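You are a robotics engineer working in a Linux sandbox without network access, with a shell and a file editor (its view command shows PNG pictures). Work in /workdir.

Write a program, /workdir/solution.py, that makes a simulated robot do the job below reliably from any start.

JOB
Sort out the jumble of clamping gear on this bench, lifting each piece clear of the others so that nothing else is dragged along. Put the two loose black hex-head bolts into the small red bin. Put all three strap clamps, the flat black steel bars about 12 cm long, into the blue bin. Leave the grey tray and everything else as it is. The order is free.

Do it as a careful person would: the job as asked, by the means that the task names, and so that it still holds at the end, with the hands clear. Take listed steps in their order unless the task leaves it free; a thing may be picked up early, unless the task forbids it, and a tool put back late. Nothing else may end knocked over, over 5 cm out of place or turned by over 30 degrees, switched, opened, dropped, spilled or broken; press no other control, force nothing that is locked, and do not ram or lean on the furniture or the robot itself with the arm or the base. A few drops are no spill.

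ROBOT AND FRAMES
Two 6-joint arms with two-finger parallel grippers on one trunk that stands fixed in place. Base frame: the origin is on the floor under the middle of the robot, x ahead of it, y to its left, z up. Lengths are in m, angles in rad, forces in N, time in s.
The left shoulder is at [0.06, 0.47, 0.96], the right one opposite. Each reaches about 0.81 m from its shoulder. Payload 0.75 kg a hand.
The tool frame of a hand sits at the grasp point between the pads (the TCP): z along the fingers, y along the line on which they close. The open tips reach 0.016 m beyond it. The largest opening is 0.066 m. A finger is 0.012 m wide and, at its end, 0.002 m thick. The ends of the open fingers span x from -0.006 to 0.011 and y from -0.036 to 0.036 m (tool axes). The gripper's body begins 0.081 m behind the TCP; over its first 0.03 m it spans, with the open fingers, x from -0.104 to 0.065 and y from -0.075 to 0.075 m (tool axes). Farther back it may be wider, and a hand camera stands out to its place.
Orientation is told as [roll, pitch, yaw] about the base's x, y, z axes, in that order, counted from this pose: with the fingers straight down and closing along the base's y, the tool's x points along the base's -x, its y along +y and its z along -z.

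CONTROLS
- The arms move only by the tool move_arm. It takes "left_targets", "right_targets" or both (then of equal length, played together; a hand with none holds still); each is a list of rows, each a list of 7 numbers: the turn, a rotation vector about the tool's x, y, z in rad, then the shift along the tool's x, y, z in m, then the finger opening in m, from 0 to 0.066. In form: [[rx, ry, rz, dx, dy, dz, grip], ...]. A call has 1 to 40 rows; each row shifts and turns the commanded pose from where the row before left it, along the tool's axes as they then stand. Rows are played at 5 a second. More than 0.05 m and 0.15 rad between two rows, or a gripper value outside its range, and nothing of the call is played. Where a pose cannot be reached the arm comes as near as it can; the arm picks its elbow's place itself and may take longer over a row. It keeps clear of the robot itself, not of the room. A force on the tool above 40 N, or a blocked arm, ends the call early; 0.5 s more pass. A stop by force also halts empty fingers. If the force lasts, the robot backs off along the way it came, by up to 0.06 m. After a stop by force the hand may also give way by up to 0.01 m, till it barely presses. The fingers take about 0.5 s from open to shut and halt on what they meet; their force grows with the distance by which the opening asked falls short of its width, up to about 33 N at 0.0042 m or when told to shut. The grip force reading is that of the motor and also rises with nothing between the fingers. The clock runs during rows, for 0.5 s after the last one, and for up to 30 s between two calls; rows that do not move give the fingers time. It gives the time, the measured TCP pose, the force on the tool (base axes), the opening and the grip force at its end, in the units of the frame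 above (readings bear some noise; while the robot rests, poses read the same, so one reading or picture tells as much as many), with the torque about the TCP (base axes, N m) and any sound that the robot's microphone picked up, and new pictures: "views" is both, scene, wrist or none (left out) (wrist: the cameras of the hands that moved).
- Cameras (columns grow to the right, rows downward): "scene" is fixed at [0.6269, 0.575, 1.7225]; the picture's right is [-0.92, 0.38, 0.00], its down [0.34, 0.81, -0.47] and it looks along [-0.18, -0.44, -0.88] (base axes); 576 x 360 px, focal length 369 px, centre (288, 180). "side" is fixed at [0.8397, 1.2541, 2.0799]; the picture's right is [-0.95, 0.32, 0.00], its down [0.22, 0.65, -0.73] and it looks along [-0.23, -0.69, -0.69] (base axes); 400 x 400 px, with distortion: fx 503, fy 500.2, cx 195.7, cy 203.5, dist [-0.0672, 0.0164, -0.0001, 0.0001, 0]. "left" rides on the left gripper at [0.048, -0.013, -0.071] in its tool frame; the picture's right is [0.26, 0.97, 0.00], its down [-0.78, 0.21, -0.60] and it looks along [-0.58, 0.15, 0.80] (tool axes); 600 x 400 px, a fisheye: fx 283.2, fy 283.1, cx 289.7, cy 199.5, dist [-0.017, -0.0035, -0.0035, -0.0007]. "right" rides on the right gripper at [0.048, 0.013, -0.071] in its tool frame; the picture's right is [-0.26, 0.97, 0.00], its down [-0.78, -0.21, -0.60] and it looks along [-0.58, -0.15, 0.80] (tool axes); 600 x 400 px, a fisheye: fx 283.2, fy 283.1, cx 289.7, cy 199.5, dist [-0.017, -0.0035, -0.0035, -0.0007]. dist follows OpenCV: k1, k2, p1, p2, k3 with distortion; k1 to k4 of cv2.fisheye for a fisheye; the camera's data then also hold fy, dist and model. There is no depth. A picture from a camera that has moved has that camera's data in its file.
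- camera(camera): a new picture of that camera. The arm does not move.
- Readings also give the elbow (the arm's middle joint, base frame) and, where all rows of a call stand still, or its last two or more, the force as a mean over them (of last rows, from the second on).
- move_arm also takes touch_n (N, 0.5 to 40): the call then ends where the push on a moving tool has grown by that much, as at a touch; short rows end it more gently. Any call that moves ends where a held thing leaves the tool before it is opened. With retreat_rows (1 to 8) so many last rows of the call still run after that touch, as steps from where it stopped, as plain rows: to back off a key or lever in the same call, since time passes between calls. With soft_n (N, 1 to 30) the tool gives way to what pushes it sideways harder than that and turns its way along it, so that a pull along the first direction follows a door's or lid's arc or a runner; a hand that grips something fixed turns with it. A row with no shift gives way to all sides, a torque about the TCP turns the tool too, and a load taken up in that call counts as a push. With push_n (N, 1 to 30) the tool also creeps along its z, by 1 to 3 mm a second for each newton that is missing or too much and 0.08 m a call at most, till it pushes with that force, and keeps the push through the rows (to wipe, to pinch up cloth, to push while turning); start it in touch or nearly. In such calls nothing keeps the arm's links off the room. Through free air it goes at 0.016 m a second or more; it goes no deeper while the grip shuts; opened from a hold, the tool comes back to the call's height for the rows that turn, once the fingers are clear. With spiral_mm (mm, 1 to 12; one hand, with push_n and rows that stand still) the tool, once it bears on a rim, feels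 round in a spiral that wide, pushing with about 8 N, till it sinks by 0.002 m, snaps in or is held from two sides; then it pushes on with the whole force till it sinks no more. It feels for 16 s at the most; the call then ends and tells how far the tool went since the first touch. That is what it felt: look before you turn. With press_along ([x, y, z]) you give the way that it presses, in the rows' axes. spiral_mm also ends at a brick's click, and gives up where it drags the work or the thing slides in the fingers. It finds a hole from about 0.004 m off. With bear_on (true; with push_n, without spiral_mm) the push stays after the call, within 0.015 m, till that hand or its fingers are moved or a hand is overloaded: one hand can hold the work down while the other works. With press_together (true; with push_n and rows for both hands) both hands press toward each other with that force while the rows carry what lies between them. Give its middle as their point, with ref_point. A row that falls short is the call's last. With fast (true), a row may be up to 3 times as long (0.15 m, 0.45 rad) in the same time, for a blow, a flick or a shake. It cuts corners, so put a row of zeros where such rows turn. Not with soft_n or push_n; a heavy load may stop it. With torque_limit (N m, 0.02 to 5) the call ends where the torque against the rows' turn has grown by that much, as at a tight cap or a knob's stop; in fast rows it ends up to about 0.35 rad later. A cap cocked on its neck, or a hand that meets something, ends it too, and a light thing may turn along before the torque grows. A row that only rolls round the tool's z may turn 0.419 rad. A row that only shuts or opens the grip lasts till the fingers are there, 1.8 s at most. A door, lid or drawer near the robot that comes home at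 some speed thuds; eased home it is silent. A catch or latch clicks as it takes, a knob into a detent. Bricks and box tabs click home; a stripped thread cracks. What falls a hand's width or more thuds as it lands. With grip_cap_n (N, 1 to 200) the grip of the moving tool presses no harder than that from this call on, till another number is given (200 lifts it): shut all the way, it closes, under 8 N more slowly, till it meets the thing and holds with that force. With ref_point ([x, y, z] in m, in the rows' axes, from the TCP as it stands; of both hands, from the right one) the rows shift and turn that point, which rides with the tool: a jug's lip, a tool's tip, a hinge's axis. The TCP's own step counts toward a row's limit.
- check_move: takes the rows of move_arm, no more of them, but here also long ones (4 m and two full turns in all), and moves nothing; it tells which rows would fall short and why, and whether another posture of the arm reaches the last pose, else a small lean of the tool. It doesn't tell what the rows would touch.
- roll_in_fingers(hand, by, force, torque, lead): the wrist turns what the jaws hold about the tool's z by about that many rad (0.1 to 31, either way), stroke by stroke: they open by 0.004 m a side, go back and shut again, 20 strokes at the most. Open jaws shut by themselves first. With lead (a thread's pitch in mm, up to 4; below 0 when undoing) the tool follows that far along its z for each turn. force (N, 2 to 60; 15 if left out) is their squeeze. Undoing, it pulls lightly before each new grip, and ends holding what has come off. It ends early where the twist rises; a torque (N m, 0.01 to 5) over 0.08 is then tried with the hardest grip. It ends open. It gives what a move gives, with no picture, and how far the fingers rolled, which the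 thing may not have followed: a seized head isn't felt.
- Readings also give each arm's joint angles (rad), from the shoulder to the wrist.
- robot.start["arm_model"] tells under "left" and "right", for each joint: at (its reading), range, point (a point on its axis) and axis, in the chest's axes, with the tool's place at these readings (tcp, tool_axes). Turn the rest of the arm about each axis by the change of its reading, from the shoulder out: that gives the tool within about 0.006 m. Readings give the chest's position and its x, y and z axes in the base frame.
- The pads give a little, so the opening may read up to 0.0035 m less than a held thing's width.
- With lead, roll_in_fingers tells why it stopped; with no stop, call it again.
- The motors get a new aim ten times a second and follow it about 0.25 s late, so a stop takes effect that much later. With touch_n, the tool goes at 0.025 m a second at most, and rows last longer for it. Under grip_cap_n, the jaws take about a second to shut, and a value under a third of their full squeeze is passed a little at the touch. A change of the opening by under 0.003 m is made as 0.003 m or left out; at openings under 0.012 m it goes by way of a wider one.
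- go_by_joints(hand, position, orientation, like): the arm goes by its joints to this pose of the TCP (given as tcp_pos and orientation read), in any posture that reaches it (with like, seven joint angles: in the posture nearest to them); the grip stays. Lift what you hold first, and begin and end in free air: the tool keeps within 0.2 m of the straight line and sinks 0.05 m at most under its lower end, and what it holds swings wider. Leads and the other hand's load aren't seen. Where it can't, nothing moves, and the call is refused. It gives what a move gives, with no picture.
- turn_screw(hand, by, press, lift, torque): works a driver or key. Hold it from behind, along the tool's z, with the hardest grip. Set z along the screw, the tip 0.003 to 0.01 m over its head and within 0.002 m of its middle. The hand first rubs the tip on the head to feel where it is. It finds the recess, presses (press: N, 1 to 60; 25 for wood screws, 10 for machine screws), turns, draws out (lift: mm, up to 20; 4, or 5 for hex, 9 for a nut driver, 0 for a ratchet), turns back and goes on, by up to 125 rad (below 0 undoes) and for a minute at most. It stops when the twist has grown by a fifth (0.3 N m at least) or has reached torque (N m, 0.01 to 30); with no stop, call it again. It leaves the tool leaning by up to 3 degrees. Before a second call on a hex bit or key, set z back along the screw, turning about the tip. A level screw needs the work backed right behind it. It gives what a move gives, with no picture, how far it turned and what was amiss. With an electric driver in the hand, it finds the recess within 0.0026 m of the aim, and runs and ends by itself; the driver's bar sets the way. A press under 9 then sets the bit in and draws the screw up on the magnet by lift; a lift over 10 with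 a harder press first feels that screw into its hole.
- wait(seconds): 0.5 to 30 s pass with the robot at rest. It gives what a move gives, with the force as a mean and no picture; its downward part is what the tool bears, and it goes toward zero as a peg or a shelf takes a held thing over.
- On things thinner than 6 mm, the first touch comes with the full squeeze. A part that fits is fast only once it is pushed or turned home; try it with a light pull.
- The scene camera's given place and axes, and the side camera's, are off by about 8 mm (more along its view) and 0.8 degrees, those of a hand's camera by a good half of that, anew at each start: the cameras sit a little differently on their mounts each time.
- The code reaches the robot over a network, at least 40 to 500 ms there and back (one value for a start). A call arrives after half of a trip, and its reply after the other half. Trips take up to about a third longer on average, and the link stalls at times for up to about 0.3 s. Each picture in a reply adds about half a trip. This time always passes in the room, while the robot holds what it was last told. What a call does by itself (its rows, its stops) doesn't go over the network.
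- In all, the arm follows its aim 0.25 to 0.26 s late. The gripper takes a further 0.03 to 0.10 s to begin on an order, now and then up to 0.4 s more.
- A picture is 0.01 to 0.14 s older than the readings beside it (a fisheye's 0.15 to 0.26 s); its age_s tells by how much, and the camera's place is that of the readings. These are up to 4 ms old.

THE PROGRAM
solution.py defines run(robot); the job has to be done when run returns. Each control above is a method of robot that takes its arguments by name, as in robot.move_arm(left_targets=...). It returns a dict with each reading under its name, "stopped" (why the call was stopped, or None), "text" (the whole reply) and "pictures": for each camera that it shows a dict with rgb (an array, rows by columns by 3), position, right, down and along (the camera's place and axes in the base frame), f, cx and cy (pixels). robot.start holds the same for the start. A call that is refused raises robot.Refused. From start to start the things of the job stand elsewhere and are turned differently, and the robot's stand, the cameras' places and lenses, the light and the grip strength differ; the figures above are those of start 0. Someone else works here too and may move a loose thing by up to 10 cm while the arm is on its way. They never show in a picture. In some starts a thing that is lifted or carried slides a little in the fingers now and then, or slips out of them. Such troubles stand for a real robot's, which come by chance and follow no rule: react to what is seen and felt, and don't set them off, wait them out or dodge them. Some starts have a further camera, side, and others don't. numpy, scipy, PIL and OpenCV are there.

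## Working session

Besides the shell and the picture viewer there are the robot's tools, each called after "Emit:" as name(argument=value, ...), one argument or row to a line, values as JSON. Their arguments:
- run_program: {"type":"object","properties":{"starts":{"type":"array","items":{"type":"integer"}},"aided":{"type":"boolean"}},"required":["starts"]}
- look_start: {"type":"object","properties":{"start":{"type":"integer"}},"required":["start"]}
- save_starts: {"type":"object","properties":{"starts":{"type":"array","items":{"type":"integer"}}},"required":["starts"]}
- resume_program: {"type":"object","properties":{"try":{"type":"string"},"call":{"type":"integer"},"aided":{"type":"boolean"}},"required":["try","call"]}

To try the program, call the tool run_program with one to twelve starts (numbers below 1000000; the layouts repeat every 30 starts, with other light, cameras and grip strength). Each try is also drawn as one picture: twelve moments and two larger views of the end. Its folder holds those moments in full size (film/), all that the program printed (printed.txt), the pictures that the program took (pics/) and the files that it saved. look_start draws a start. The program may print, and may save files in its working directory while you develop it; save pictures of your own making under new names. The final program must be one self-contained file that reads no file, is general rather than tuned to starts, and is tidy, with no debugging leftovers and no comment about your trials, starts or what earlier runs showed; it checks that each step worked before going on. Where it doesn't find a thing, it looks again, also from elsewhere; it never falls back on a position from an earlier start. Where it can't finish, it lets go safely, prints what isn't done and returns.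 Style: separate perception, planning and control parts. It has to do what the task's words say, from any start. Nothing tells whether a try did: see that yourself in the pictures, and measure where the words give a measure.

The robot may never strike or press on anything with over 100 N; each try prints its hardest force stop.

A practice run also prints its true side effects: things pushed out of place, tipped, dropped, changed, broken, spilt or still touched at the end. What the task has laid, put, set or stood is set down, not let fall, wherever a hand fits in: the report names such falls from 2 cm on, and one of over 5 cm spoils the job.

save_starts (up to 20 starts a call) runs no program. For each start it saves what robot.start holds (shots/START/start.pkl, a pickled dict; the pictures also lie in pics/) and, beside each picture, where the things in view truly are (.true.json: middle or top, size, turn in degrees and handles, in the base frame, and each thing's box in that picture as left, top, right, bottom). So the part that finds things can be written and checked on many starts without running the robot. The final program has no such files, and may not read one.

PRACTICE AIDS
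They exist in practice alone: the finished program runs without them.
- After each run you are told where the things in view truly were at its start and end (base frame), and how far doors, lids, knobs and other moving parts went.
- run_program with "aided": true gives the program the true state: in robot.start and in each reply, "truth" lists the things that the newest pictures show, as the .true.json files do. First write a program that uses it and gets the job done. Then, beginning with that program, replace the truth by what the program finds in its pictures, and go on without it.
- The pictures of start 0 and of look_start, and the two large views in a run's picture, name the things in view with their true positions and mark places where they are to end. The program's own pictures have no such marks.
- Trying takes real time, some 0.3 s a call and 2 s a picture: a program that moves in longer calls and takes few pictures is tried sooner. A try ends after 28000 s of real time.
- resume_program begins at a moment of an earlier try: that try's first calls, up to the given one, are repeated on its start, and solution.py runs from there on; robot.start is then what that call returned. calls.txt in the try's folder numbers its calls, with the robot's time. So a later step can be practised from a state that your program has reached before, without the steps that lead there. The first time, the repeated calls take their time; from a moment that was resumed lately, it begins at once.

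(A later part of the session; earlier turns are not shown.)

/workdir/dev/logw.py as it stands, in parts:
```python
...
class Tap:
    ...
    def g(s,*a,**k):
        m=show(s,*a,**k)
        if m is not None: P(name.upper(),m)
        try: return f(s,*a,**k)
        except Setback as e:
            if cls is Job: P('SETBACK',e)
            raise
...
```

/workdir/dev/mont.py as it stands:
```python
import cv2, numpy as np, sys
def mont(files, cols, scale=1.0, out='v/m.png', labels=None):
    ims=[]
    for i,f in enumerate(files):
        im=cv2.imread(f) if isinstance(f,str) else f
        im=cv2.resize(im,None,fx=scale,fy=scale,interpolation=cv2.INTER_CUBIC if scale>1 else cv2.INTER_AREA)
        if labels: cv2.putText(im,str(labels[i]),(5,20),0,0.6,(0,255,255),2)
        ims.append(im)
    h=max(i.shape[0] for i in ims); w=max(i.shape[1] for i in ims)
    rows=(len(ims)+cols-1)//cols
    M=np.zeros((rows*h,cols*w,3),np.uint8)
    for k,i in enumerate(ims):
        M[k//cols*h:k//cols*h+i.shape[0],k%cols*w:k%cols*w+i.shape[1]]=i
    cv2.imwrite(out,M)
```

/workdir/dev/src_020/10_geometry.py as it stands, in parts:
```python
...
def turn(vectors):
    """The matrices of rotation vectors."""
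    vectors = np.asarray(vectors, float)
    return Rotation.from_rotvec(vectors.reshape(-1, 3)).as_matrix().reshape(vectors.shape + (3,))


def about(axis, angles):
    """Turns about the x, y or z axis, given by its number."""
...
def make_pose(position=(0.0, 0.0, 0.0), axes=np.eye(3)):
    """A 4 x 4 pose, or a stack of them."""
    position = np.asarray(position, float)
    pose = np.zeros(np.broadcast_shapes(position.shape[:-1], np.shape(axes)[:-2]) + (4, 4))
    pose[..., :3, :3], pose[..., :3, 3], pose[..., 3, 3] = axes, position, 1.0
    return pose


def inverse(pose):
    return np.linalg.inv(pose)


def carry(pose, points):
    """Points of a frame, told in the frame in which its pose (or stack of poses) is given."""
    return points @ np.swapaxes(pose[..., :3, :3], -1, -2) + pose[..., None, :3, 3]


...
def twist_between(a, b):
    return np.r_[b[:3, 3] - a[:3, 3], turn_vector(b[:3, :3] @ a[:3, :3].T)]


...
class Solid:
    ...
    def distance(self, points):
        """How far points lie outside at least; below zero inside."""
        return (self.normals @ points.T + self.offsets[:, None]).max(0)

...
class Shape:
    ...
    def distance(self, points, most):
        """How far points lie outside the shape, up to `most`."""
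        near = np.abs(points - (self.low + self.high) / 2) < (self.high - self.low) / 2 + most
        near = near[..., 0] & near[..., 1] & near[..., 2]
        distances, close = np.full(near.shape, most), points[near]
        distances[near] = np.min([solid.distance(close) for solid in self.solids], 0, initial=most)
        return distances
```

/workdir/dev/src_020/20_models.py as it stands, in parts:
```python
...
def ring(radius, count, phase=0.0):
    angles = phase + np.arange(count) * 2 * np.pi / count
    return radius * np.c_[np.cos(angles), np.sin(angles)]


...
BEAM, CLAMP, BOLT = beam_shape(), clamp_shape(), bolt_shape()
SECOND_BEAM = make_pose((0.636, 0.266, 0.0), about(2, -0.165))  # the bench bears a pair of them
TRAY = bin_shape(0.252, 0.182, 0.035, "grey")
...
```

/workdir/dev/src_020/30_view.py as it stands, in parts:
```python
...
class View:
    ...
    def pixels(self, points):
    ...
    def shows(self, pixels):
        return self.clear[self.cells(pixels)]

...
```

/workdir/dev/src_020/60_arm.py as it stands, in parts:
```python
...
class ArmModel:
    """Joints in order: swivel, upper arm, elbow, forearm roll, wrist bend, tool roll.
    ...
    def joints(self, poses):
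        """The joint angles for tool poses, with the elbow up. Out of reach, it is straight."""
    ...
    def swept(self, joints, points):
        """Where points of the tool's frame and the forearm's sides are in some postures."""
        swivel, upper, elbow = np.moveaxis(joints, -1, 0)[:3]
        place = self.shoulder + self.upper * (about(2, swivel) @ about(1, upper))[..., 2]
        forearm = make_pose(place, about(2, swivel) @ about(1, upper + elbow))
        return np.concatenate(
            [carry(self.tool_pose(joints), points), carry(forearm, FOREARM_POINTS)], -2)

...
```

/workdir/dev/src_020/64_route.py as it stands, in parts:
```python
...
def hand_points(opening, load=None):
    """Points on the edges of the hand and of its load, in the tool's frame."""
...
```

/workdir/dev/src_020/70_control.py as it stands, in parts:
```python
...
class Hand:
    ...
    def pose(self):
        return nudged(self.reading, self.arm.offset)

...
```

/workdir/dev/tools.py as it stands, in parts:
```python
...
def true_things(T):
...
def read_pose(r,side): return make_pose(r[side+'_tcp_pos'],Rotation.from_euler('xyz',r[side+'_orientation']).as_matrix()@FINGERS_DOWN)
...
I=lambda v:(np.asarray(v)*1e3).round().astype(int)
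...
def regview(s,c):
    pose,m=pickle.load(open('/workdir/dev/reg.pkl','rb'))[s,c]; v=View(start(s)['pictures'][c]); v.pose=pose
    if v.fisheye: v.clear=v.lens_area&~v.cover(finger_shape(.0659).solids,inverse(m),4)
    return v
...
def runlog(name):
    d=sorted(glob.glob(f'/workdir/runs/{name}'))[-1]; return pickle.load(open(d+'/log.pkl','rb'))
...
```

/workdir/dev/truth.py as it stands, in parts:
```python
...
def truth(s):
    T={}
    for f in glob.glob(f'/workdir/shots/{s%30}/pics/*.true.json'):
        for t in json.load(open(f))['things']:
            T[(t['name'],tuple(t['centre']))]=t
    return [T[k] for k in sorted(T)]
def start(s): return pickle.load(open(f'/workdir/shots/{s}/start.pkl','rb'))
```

```bash
cd /workdir/dev; export OMP_NUM_THREADS=1; cat > t21.py <<'E'
"""commanded paths of a run against both true beams: t21.py run [thr_mm]"""
from tools import *
def paths(name):
    L,C=runlog(name); cur={s:read_pose(C[0][2],s) for s in('left','right')}
    for i,(k,a,r) in enumerate(C):
        if k=='move':
            (n,rows),=a.items(); s=n[:-8]; p=cur[s]; P=[p]
            for row in rows: p=p@make_pose(row[3:6],turn(row[:3])); P.append(p)
            cur[s]=read_pose(r,s); yield i,s,np.array(P),r
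if __name__=='__main__':
  for name in sys.argv[2:]:
    L,C=runlog(name); A=true_things(truth(int(name.split('start')[1]))); b=next(t for t in A if t.shape is BEAM).pose
    print(name,'beam err',I(twist_between(b,dict(L[-1]['things'])['tapping arm'])))
    for i,s,P,r in paths(name):
        arm=ArmModel(C[0][2],s); q=arm.joints(P); e=min((e for e in L if e['side']==s),key=lambda e:abs(e['call']-i)); arm.offset=twist_between(e['reading'],e['pose'])
        W=arm.swept(q,hand_points(r[s+'_gripper_width'])); g=[BEAM.distance(carry(inverse(B),W),.1).min(-1) for B in (b,b@SECOND_BEAM)]
        if min(g[0].min(),g[1].min())<int(sys.argv[1])*1e-3 or q[:,1].min()<.3 or W[:,:-36,2].max()>1.25: print('  c%d'%i,s,len(P),'gaps',I([x.min() for x in g]),'q1 %.2f..%.2f q2 %.2f top %.3f'%(q[:,0].min(),q[:,0].max(),q[:,1].min(),W[:,:-36,2].max()),'hi %.3f'%W[...,2].max(),r['stopped'] or '')
E
python3 t21.py 40 020_start99; python3 - <<'E'
from tools import *
L,C=runlog('020_start99')
last=None
for i,(k,a,r) in enumerate(C):
    for t in r.get('truth',[]):
        if 'rear' in t['name'] or ('holder' in t['name'] and t['centre'][1]<-.1):
            if k!='move': print(i,t['name'][-14:],I(t['centre']),end=' | ')
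print()
for i in range(35,44): print(i,L[i]['load'] and (I(L[i]['load'][1][:3,3]),L[i]['load'][1][:3,0].round(2),I(L[i]['load0'][:3,3])),[(n[:3],I(p[:3,3])) for n,p in L[i]['things'] if n in('red bin','bolt')])
E
python3 rp.py 020_start99 35 0
```

```text
020_start99 beam err [-6 -1  0  0  0 -7]
  c1 right 41 gaps [100  56] q1 0.00..0.15 q2 -0.70 top 1.170 hi 1.256 
  c2 left 14 gaps [ 79 100] q1 -0.86..-0.85 q2 0.26 top 1.369 hi 1.369 
  c7 left 22 gaps [ 39 100] q1 -0.74..-0.74 q2 0.41 top 1.139 hi 1.232 
  c13 left 10 gaps [ 37 100] q1 -0.75..-0.74 q2 0.97 top 1.117 hi 1.142 
  c15 left 13 gaps [ 28 100] q1 -0.75..-0.49 q2 1.00 top 1.153 hi 1.153 
  c17 left 11 gaps [ 26 100] q1 -0.50..-0.23 q2 0.98 top 1.172 hi 1.172 
  c19 left 12 gaps [ 29 100] q1 -0.24..-0.23 q2 0.99 top 1.131 hi 1.142 
  c25 left 9 gaps [ 31 100] q1 -0.23..-0.23 q2 0.95 top 1.143 hi 1.148 
  c26 left 4 gaps [ 34 100] q1 -0.23..-0.23 q2 0.98 top 1.127 hi 1.142 
  c28 left 25 gaps [ 34 100] q1 -0.82..-0.23 q2 0.86 top 1.180 hi 1.180 
  c36 left 15 gaps [ 30 100] q1 -0.84..-0.47 q2 0.95 top 1.156 hi 1.156 
  c38 left 9 gaps [ 32 100] q1 -0.46..-0.25 q2 0.94 top 1.169 hi 1.169 
  c51 left 39 gaps [ 24 100] q1 -0.70..-0.24 q2 0.93 top 1.186 hi 1.186 
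  c53 left 5 gaps [ 40 100] q1 -0.70..-0.69 q2 1.04 top 1.095 hi 1.123 
  c57 left 4 gaps [ 39 100] q1 -0.69..-0.69 q2 1.05 top 1.088 hi 1.121 
  c58 left 5 gaps [ 40 100] q1 -0.72..-0.69 q2 1.08 top 1.090 hi 1.115 
  c64 left 5 gaps [ 18 100] q1 -0.72..-0.72 q2 1.06 top 1.117 hi 1.124 
  c65 left 21 gaps [ 27 100] q1 -0.72..-0.70 q2 0.91 top 1.186 hi 1.186 
  c67 left 5 gaps [ 32 100] q1 -0.70..-0.70 q2 0.93 top 1.097 hi 1.148 
  c69 left 9 gaps [ 39 100] q1 -0.71..-0.70 q2 0.93 top 1.082 hi 1.144 
  c71 left 10 gaps [ 18 100] q1 -0.71..-0.70 q2 0.95 top 1.118 hi 1.147 
  c73 left 15 gaps [ 17 100] q1 -0.83..-0.56 q2 0.99 top 1.168 hi 1.168 
  c77 left 6 gaps [ 37 100] q1 -0.18..-0.16 q2 1.03 top 1.152 hi 1.152 
  c91 right 26 gaps [39 73] q1 0.15..0.78 q2 0.43 top 1.168 hi 1.236 
  c99 right 12 gaps [ 33 100] q1 0.71..0.79 q2 0.79 top 1.142 hi 1.178 
  c101 right 11 gaps [ 33 100] q1 0.60..0.72 q2 0.55 top 1.134 hi 1.213 
  c112 right 41 gaps [ 24 100] q1 0.59..0.85 q2 0.52 top 1.149 hi 1.218 
  c113 right 7 gaps [ 15 100] q1 0.74..0.77 q2 1.03 top 1.112 hi 1.129 
  c115 right 9 gaps [ 14 100] q1 0.74..0.75 q2 1.04 top 1.103 hi 1.125 
  c117 right 8 gaps [ 30 100] q1 0.75..0.75 q2 1.07 top 1.059 hi 1.107 
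  c118 right 4 gaps [ 34 100] q1 0.75..0.75 q2 1.13 top 1.025 hi 1.089 
  c119 right 10 gaps [  8 100] q1 0.75..0.77 q2 1.00 top 1.107 hi 1.133 stopped in row 9 (right hand): the held thing left the tool; the commanded pose is now the measured one
  c120 right 4 gaps [ 32 100] q1 0.77..0.77 q2 1.04 top 1.073 hi 1.117 
  c121 right 6 gaps [ -5 100] q1 0.75..0.77 q2 0.99 top 1.126 hi 1.139 
  c122 right 14 gaps [ 12 100] q1 0.75..1.06 q2 0.96 top 1.151 hi 1.151 
  c126 right 41 gaps [ 21 100] q1 0.72..1.10 q2 0.44 top 1.187 hi 1.228 
  c128 right 9 gaps [ 11 100] q1 0.76..0.76 q2 1.04 top 1.107 hi 1.125 
  c130 right 9 gaps [ 24 100] q1 0.75..0.76 q2 1.09 top 1.067 hi 1.107 
  c131 right 4 gaps [ 29 100] q1 0.76..0.76 q2 1.15 top 1.027 hi 1.084 
  c132 right 11 gaps [  5 100] q1 0.76..0.78 q2 1.04 top 1.111 hi 1.126 
  c134 right 5 gaps [ 11 100] q1 0.75..0.78 q2 1.06 top 1.108 hi 1.122 
  c141 right 12 gaps [  9 100] q1 0.76..0.95 q2 1.06 top 1.118 hi 1.121 
3 ng arm housing [ 716 -550 1095] | 5 ng arm housing [ 716 -550 1095] | 8 ng arm housing [ 716 -550 1095] | 10 ng arm housing [ 716 -550 1095] | 14 ng arm housing [ 716 -550 1095] | 16 ng arm housing [ 716 -550 1095] | 18 ng arm housing [ 716 -550 1095] | 27 ng arm housing [ 716 -550 1095] | 29 ng arm housing [ 716 -550 1095] | 31 ng arm housing [ 716 -550 1095] | 35 ng arm housing [ 716 -550 1095] | 37 ng arm housing [ 716 -550 1095] | 39 ng arm housing [ 716 -550 1095] | 50 ng arm housing [ 716 -550 1095] | 52 ng arm housing [ 716 -550 1095] | 54 ng arm housing [ 716 -550 1095] | 66 ng arm housing [ 716 -550 1095] | 68 ng arm housing [ 716 -550 1095] | 72 ng arm housing [ 716 -550 1095] | 74 ng arm housing [ 716 -550 1095] | 76 ng arm housing [ 716 -550 1095] | 78 ng arm housing [ 716 -550 1095] | 88 ng arm housing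 [ 716 -550 1095] | 
35 (array([5, 0, 9]), array([-0.99,  0.01, -0.11]), array([ 5,  0, 10])) [('red', array([ 405, -200,  776])), ('bol', array([ 434, -203,  790]))]
36 (array([5, 0, 8]), array([-0.99,  0.01, -0.11]), array([5, 0, 9])) [('red', array([ 405, -200,  776])), ('bol', array([ 434, -203,  790]))]
37 (array([5, 0, 8]), array([-0.99,  0.01, -0.11]), array([5, 0, 8])) [('red', array([ 405, -200,  776])), ('bol', array([ 434, -203,  790]))]
38 (array([5, 0, 8]), array([-0.99,  0.01, -0.11]), array([5, 0, 8])) [('red', array([ 405, -200,  776])), ('bol', array([ 434, -203,  790]))]
39 (array([5, 0, 8]), array([-0.99,  0.01, -0.11]), array([5, 0, 8])) [('red', array([ 405, -200,  776])), ('bol', array([ 434, -203,  790]))]
40 (array([5, 0, 8]), array([-0.99,  0.01, -0.11]), array([5, 0, 8])) [('red', array([ 405, -200,  776])), ('bol', array([ 434, -203,  790]))]
41 (array([5, 0, 8]), array([-0.99,  0.  , -0.11]), array([5, 0, 8])) [('red', array([ 405, -200,  776])), ('bol', array([ 434, -203,  790]))]
42 (array([5, 0, 8]), array([-0.99,  0.  , -0.11]), array([5, 0, 8])) [('red', array([ 405, -200,  776])), ('bol', array([ 434, -203,  790]))]
43 None [('red', array([ 405, -200,  776])), ('bol', array([ 434, -203,  790])), ('bol', array([407,  22, 790]))]
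[0.78 1.09 0.71 0.01 1.09 2.01] [5 0 9] [538 -93 776] [ 405 -200  776]
0.7+1.2 [ 386 -183  791] [-0.1 -1. ] [0.71 0.53 1.54 0.01 0.98 2.35] [0.0, 0.0, 0.0, 0.5, 0.0, 0.0, 0.0, 0.0] route 57.9
0.8+1.2 [ 387 -184  791] [-0.3 -1. ] [ 0.72  0.53  1.55 -0.01  0.97  2.53] [0.0, 0.0, 0.0, 0.5, 0.0, 0.0, 0.0, 0.0] route 45.6
0.8+1.2 [ 388 -184  791] [-0.4 -0.9] [ 0.73  0.52  1.56 -0.03  0.96  2.72] [0.0, 0.0, 0.0, 0.5, 0.0, 0.0, 0.0, 0.0] route 45.7
1.0+1.2 [ 386 -183  791] [-0.1 -1. ] [0.71 0.53 1.54 0.01 0.98 2.35] [0.0, 0.0, 0.0, 0.5, 0.0, 0.0, 0.0, 0.0] route 57.9
1.0+1.2 [ 389 -185  791] [-0.6 -0.8] [ 0.73  0.52  1.57 -0.06  0.95  2.91] [0.0, 0.0, 0.0, 0.5, 0.0, 0.0, 0.0, 0.0] route 45.4
1.1+1.2 [ 387 -184  791] [-0.3 -1. ] [ 0.72  0.53  1.55 -0.01  0.97  2.53] [0.0, 0.0, 0.0, 0.5, 0.0, 0.0, 0.0, 0.0] route 45.6
```

```bash
cd /workdir/dev; export OMP_NUM_THREADS=1; python3 - <<'E'
from tools import *
for s in list(range(30))+[39,69]:
    S=start(s); A=true_things(truth(s)); t=next(a for a in A if a.shape is TRAY)
    print(s,I(t.pose[:2,3]),*['%s %s %s'%(k[0],np.delete(S[k+'_joint angles'],2).round(2),I(S[k+'_tcp_pos'])) for k in('left','right')])
L,C=runlog('020_start99')
for i in (0,1,2):
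    r=C[i][2]; print(i,*['%s %s %s %s'%(k[0],np.delete(r[k+'_joint angles'],2).round(2),I(r[k+'_tcp_pos']),I(r[k+'_elbow'])) for k in('left','right')])
P=C[0][2]['pictures']; print(P.keys())
ims=[cv2.resize(np.array(P[k]['rgb'],np.uint8)[...,::-1],None,fx=720/len(P[k]['rgb']),fy=720/len(P[k]['rgb'])) for k in ('scene','side') if k in P]
cv2.imwrite('/workdir/v/a.png',np.hstack(ims))
E
```

```text
0 [455 -10] l [0.88 0.16 1.45 0.   1.54 0.88] [ 318  157 1034] r [0.9  0.23 1.35 0.   1.57 0.89] [ 326 -138 1034]
1 [405  40] l [0.53 0.   1.42 0.   1.74 0.53] [ 366  291 1106] r [0.97 0.63 0.73 0.   1.8  0.97] [ 350  -46 1033]
2 [405 -10] l [1.05 0.27 1.23 0.   1.66 1.05] [ 275   93 1055] r [ 0.88  0.17  1.44 -0.    1.54  0.88] [ 318 -156 1034]
3 [405 -10] l [0.72 0.17 1.44 0.   1.54 0.72] [ 367  202 1034] r [ 0.92  0.37  1.16 -0.    1.63  0.92] [ 338 -104 1034]
4 [455 -10] l [ 1.04  0.16  1.22 -0.    1.78  1.04] [ 261  127 1105] r [1.05 0.16 1.3  0.   1.69 1.04] [ 262 -120 1081]
5 [305  40] l [ 0.66 -0.08  1.63  0.    1.6   0.66] [ 324  266 1069] r [ 0.   -0.39  2.04 -0.    1.5  -0.  ] [ 299 -470 1038]
6 [455 -10] l [0.89 0.23 1.36 0.   1.57 0.89] [ 326  140 1034] r [0.9  0.29 1.28 0.   1.59 0.9 ] [ 332 -124 1033]
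7 [405 -10] l [0.7  0.11 1.52 0.   1.52 0.7 ] [ 357  218 1034] r [0.92 0.35 1.18 0.   1.62 0.92] [ 337 -108 1034]
8 [505 -60] l [0.92 0.38 1.13 0.   1.64 0.92] [ 340  100 1033] r [0.87 0.1  1.43 0.   1.62 0.87] [ 308 -174 1065]
9 [455  40] l [0.57 0.16 1.45 0.   1.54 0.57] [ 400  250 1034] r [ 0.   -0.9   2.75 -0.    1.1   0.  ] [ 188 -470  913]
10 [405 -10] l [0.89 0.22 1.37 0.   1.56 0.89] [ 324  143 1034] r [1.06 0.34 1.09 0.   1.72 1.06] [ 279  -77 1065]
11 [405 -10] l [0.87 0.12 1.28 0.   1.75 0.87] [ 310  172 1101] r [1.07 0.41 0.88 0.   1.86 1.06] [ 283  -66 1092]
12 [405 -10] l [0.88 0.14 1.48 0.   1.53 0.88] [ 315  163 1034] r [0.89 0.22 1.31 0.   1.63 0.89] [ 324 -143 1054]
13 [405 -10] l [0.89 0.19 1.42 0.   1.55 0.88] [ 320  150 1034] r [0.89 0.19 1.4  0.   1.55 0.88] [ 320 -148 1034]
14 [405  40] l [ 0.72  0.19  1.42 -0.    1.55  0.72] [ 368  198 1034] r [0.94 0.44 1.03 0.   1.68 0.94] [ 344  -84 1033]
15 [405  40] l [0.87 0.11 1.44 0.   1.6  0.87] [ 310  172 1059] r [1.05 0.26 1.11 0.   1.78 1.05] [ 272 -100 1095]
16 [455 -10] l [0.73 0.2  1.4  0.   1.56 0.72] [ 371  194 1034] r [0.92 0.37 1.16 0.   1.63 0.92] [ 338 -104 1034]
17 [405 -10] l [0.88 0.16 1.23 0.   1.76 0.88] [ 315  162 1100] r [1.05 0.21 1.2  0.   1.74 1.04] [ 266 -112 1090]
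18 [505 -60] l [1.04 0.18 1.2  0.   1.78 1.04] [ 264  120 1102] r [0.9  0.24 1.34 0.   1.57 0.89] [ 327 -136 1034]
19 [455 -10] l [0.72 0.18 1.43 0.   1.55 0.72] [ 367  201 1034] r [1.06 0.35 1.07 0.   1.74 1.06] [ 280  -75 1068]
20 [455 -10] l [0.88 0.14 1.48 0.   1.54 0.88] [ 315  163 1034] r [0.9  0.23 1.35 0.   1.57 0.89] [ 326 -138 1034]
21 [455 -10] l [0.88 0.17 1.45 0.   1.54 0.88] [ 318  157 1034] r [1.06 0.36 1.05 0.   1.75 1.06] [ 281  -74 1071]
22 [405  40] l [0.46 0.14 1.48 0.   1.53 0.46] [ 416  292 1034] r [ 1.06  0.36  0.94 -0.    1.85  1.06] [ 278  -78 1100]
23 [455 -60] l [1.06 0.34 0.98 0.   1.83 1.06] [ 279   81 1095] r [0.9  0.24 1.25 0.   1.66 0.89] [ 326 -137 1060]
24 [405 -10] l [0.87 0.13 1.29 0.   1.73 0.87] [ 311  169 1095] r [0.91 0.3  1.25 0.   1.6  0.91] [ 333 -120 1034]
25 [455 -60] l [1.04 0.14 1.26 0.   1.75 1.04] [ 259  130 1100] r [0.89 0.19 1.41 0.   1.55 0.88] [ 320 -151 1034]
26 [405 -10] l [0.86 0.04 1.25 0.   1.86 0.86] [ 294  198 1139] r [1.07 0.42 0.89 0.   1.85 1.07] [ 283  -64 1088]
27 [405 -10] l [0.89 0.23 1.36 0.   1.57 0.89] [ 326  140 1034] r [1.05 0.2  1.28 0.   1.67 1.04] [ 268 -110 1069]
28 [405 -10] l [0.72 0.18 1.42 0.   1.55 0.72] [ 368  198 1034] r [1.06 0.35 0.95 0.   1.86 1.06] [ 278  -82 1101]
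29 [455 -60] l [1.06 0.35 1.02 0.   1.78 1.06] [ 280   76 1080] r [1.04 0.18 1.25 0.   1.72 1.04] [ 265 -118 1086]
39 [455  40] l [ 0.66 -0.05  1.49  0.    1.71  0.66] [ 327  261 1102] r [ 0.   -0.9   2.75 -0.    1.1   0.  ] [ 188 -470  913]
69 [455  40] l [0.7  0.09 1.55 0.   1.52 0.7 ] [ 353  224 1035] r [ 0.   -0.9   2.75 -0.    1.1   0.  ] [ 188 -470  913]
0 l [0.86 0.06 1.22 0.   1.87 0.86] [ 296  195 1143] [ 110  411 1256] r [ 0.   -0.9   2.75 -0.    1.1   0.  ] [ 188 -470  913] [-137 -470 1194]
1 l [0.86 0.06 1.22 0.   1.87 0.86] [ 295  195 1142] [ 110  412 1256] r [0.15 0.23 1.69 0.   1.23 0.15] [ 464 -408  936] [ 186 -451 1238]
2 l [ 0.85  0.46  1.44 -0.04  0.97  0.41] [409  81 911] [ 183  329 1202] r [0.15 0.24 1.68 0.   1.23 0.15] [ 464 -407  936] [ 186 -451 1238]
dict_keys(['scene', 'right', 'left', 'side'])
```

View /workdir/v/a.png

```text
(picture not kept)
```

```bash
cd /workdir/dev; export OMP_NUM_THREADS=1; python3 - <<'E'
from tools import *
seen={}
for s in range(30):
    T=truth(s); tr=np.array(next(t for t in T if 'tray' in t['name'])['centre'])*(1,1,0)
    for t in T:
        if 'tapping' in t['name'] or 'holder' in t['name']:
            seen.setdefault((t['name'],tuple((np.array(t['centre']-tr)*100).round())),(I(t['centre']-tr),t.get('size'),t.get('yaw')))
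for k,v in sorted(seen.items()): print(k[0][6:],*v)
S=start(9); print(S['arm_model']['right']['range'],S['arm_model']['right']['at'])
print([s for s in range(30) if 'side' in start(s)['pictures']])
E
```

```text
tap holder [-415  159 1273] [0.049, 0.049, 0.075] -180.0
tap holder [-10 400 813] [0.049, 0.049, 0.075] 180.0
bench front tapping arm chuck [-415  159 1310] None None
bench front tapping arm elbow [ 104  -95 1240] None None
bench front tapping arm gas spring [ -42   39 1385] None None
bench front tapping arm gas spring rod [  49   -6 1283] None None
bench front tapping arm housing [ 252  155 1095] None None
bench front tapping arm lower bar [-112   10 1335] None None
bench front tapping arm power switch [ 328  290 1190] None None
bench front tapping arm upper bar [-108    9 1431] None None
bench rear tapping arm gas spring rod [ -26 -695 1285] None None
bench rear tapping arm housing [ 215 -560 1095] None None
bench rear tapping arm power switch [ 313 -439 1190] None None
[[-3.05433, 3.05433], [-1.81514, 1.22173], [0.0, 0.0], [0.03491, 3.10669], [-3.05433, 3.05433], [-1.8326, 2.19911], [-3.05433, 3.05433]] [0.00227, -0.89658, 0.0, 2.75326, -0.00332, 1.09781, 0.00314]
[0, 1, 2, 3, 4, 5, 6, 7, 8, 9, 10, 11, 12, 13, 14, 15, 16, 17, 18, 19, 20, 21, 22, 23, 24, 25, 26, 27, 28, 29]
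```

```bash
cd /workdir/dev; export OMP_NUM_THREADS=1; python3 - <<'E'
from tools import *
import json
for f in glob.glob('/workdir/shots/*/pics/*.true.json')+glob.glob('/workdir/shots/*/*.true.json'):
    T=json.load(open(f)); T=T if isinstance(T,list) else T.get('things',T)
    for t in T:
        if isinstance(t,dict) and (('rear' in t['name'] and ('chuck' in t['name'] or 'bar' in t['name'] or 'elbow' in t['name'])) or ('holder' in t['name'] and t['centre'][1]<-.2)): print(f[15:],t['name'],t['centre'])
def cyl(v,im,k,c,r,z0,z1,col):
    for z in (z0,z1):
        P=v.pixels(carry(inverse(v.pose),np.c_[ring(r,24)+c,np.full(24,z)])); cv2.polylines(im,[((P+.5)*k).astype(np.int32)],True,col,1)
ims=[]
for s in (9,8):
    v=regview(s,'side'); k=4; im=cv2.resize((255*(v.rgb[...,::-1]/255)**.55).astype(np.uint8),None,fx=k,fy=k,interpolation=cv2.INTER_CUBIC)
    tr=next(t for t in true_things(truth(s)) if t.shape is TRAY).pose[:2,3]
    cyl(v,im,k,tr+(-.415,.159),.0245,1.235,1.31,(0,255,0)); cyl(v,im,k,tr+(-.488,-.52),.0245,1.235,1.31,(0,255,0))
    cyl(v,im,k,np.array([-.05,0]),.025,.833,1.3,(0,255,255))
    for side in('left','right'):
        S=start(s); arm=ArmModel(S,side); q=arm.joints(read_pose(S,side))
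        F=make_pose(arm.shoulder,about(2,q[0])@about(1,q[1]))
        for a,b in [((0,-.05,arm.upper),(0,.05,arm.upper)),((0,0,0),(0,0,arm.upper))]:
            P=v.pixels(carry(inverse(v.pose)@F,np.array([a,b],float))); cv2.polylines(im,[((P+.5)*k).astype(np.int32)],True,(0,0,255),1)
    ims.append(im[:800,600:1600])
cv2.imwrite('/workdir/v/a.png',np.hstack(ims))
E
```

```text
35/pics/000_side.true.json first bench rear tapping arm elbow [0.332, -0.743, 1.24]
35/pics/000_scene.true.json first bench rear tapping arm elbow [0.332, -0.743, 1.24]
35/pics/000_right.true.json first bench rear tapping arm elbow [0.332, -0.743, 1.24]
35/pics/000_left.true.json first bench rear tapping arm elbow [0.332, -0.743, 1.24]
65/pics/000_side.true.json first bench rear tapping arm elbow [0.332, -0.743, 1.24]
65/pics/000_scene.true.json first bench rear tapping arm elbow [0.332, -0.743, 1.24]
65/pics/000_right.true.json first bench rear tapping arm elbow [0.332, -0.743, 1.24]
65/pics/000_left.true.json first bench rear tapping arm elbow [0.332, -0.743, 1.24]
```

View /workdir/v/a.png

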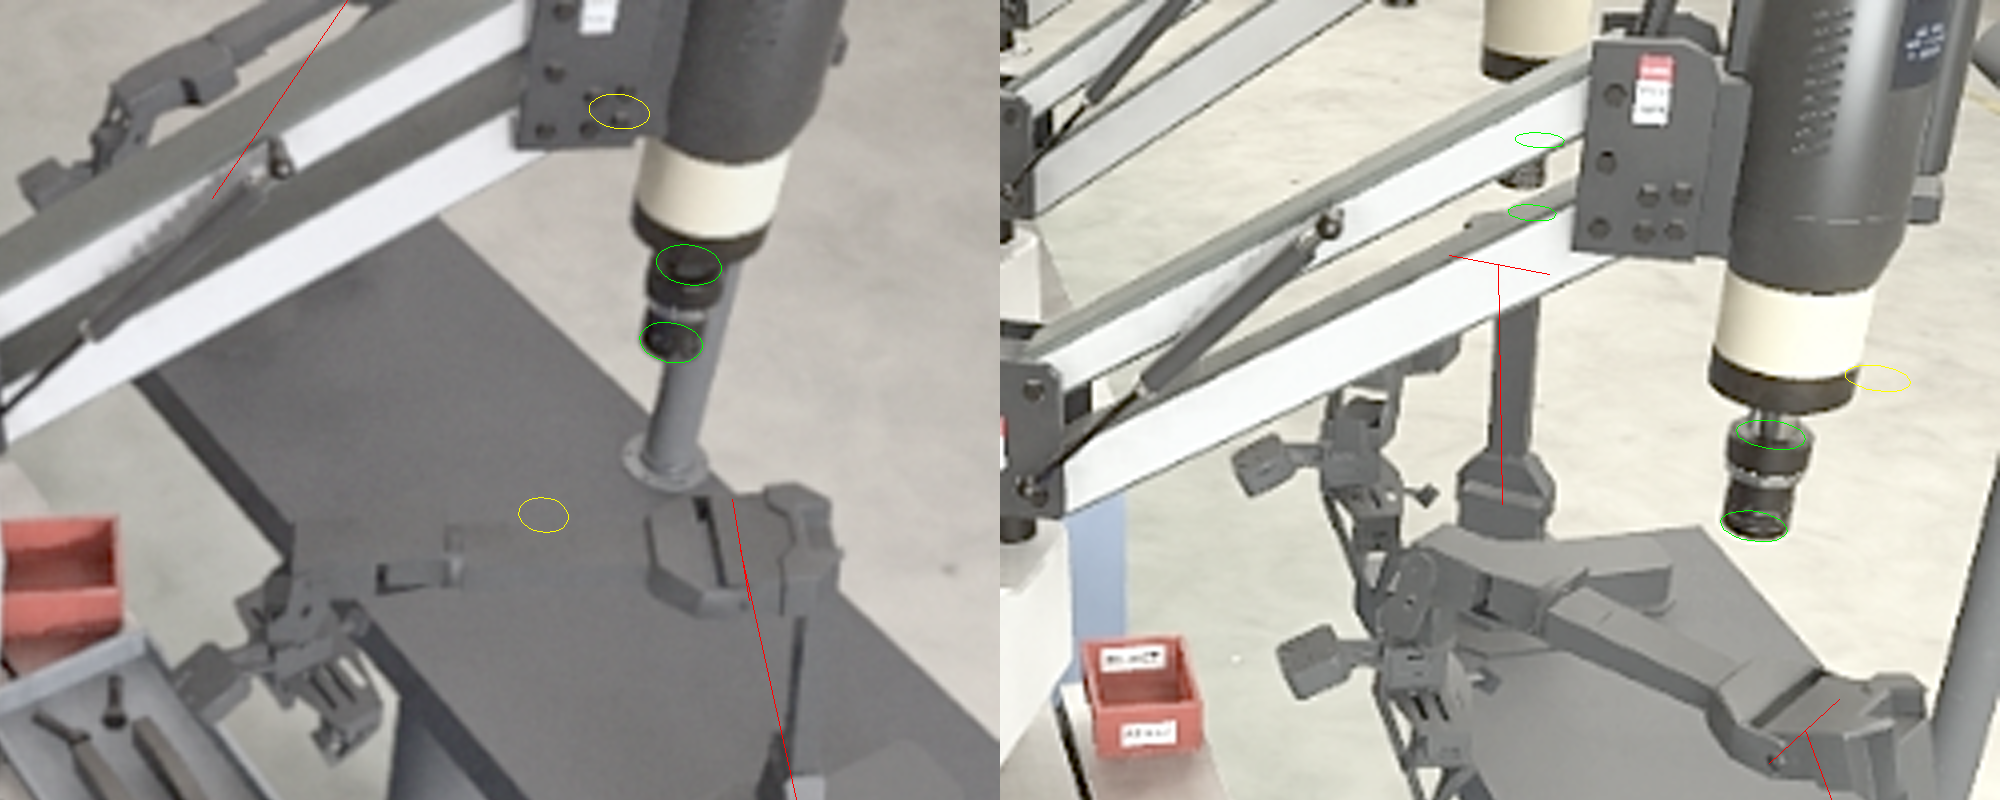

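```bash
cd /workdir/dev; export OMP_NUM_THREADS=1; python3 - <<'E'
from tools import *
def cyl(v,im,k,c,r,z0,z1,col):
    for z in (z0,z1):
        P=v.pixels(carry(inverse(v.pose),np.c_[ring(r,24)+c,np.full(24,z)])); cv2.polylines(im,[((P+.5)*k).astype(np.int32)],True,col,1)
ims=[];ms=[]
for s in range(30):
  for cam in ('side','scene'):
    v=regview(s,cam); k=6
    tr=next(t for t in true_things(truth(s)) if t.shape is TRAY).pose[:2,3]; c=tr+(-.481,-.527)
    p,m=v.pixels(carry(inverse(v.pose),np.array([[*c,1.28],[-.17,0,.85]])))
    im=cv2.resize((255*(v.rgb[...,::-1]/255)**.6).astype(np.uint8),None,fx=k,fy=k,interpolation=cv2.INTER_CUBIC)
    cyl(v,im,k,c,.0245,1.263,1.338,(0,255,0)); cyl(v,im,k,np.array([-.17,0]),.025,.833,.9,(0,255,255))
    if v.shows(p) and p[1]>10: ims.append(cv2.putText(cv2.getRectSubPix(im,(170,240),tuple(p*k)),str(I(v.pose[:2,3]-tr)),(2,15),0,.5,(0,0,255),1))
    if v.shows(m) and len(ms)<8: ms.append(cv2.getRectSubPix(im,(170,240),tuple(m*k)))
print(len(ims)); ims=ims[:16]
while len(ims)%8: ims.append(0*ims[0])
ims+=ms
cv2.imwrite('/workdir/v/a.png',np.vstack([np.hstack(ims[i:i+8]) for i in range(0,len(ims),8)]))
E
```

```text
15
```

View /workdir/v/a.png

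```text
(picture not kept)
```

```bash
cd /workdir/dev; export OMP_NUM_THREADS=1; python3 - <<'E'
from tools import *
A=true_things(truth(9)); b=next(t for t in A if t.shape is BEAM).pose; tr=next(t for t in A if t.shape is TRAY).pose[:3,3]*(1,1,0)
print(carry(inverse(b),tr+np.array([(-.415,.159,1.235),(-.480,-.527,1.263)])))
E
```

```text
[[-0.005 -0.582  0.459]
 [ 0.624 -0.3    0.487]]
```

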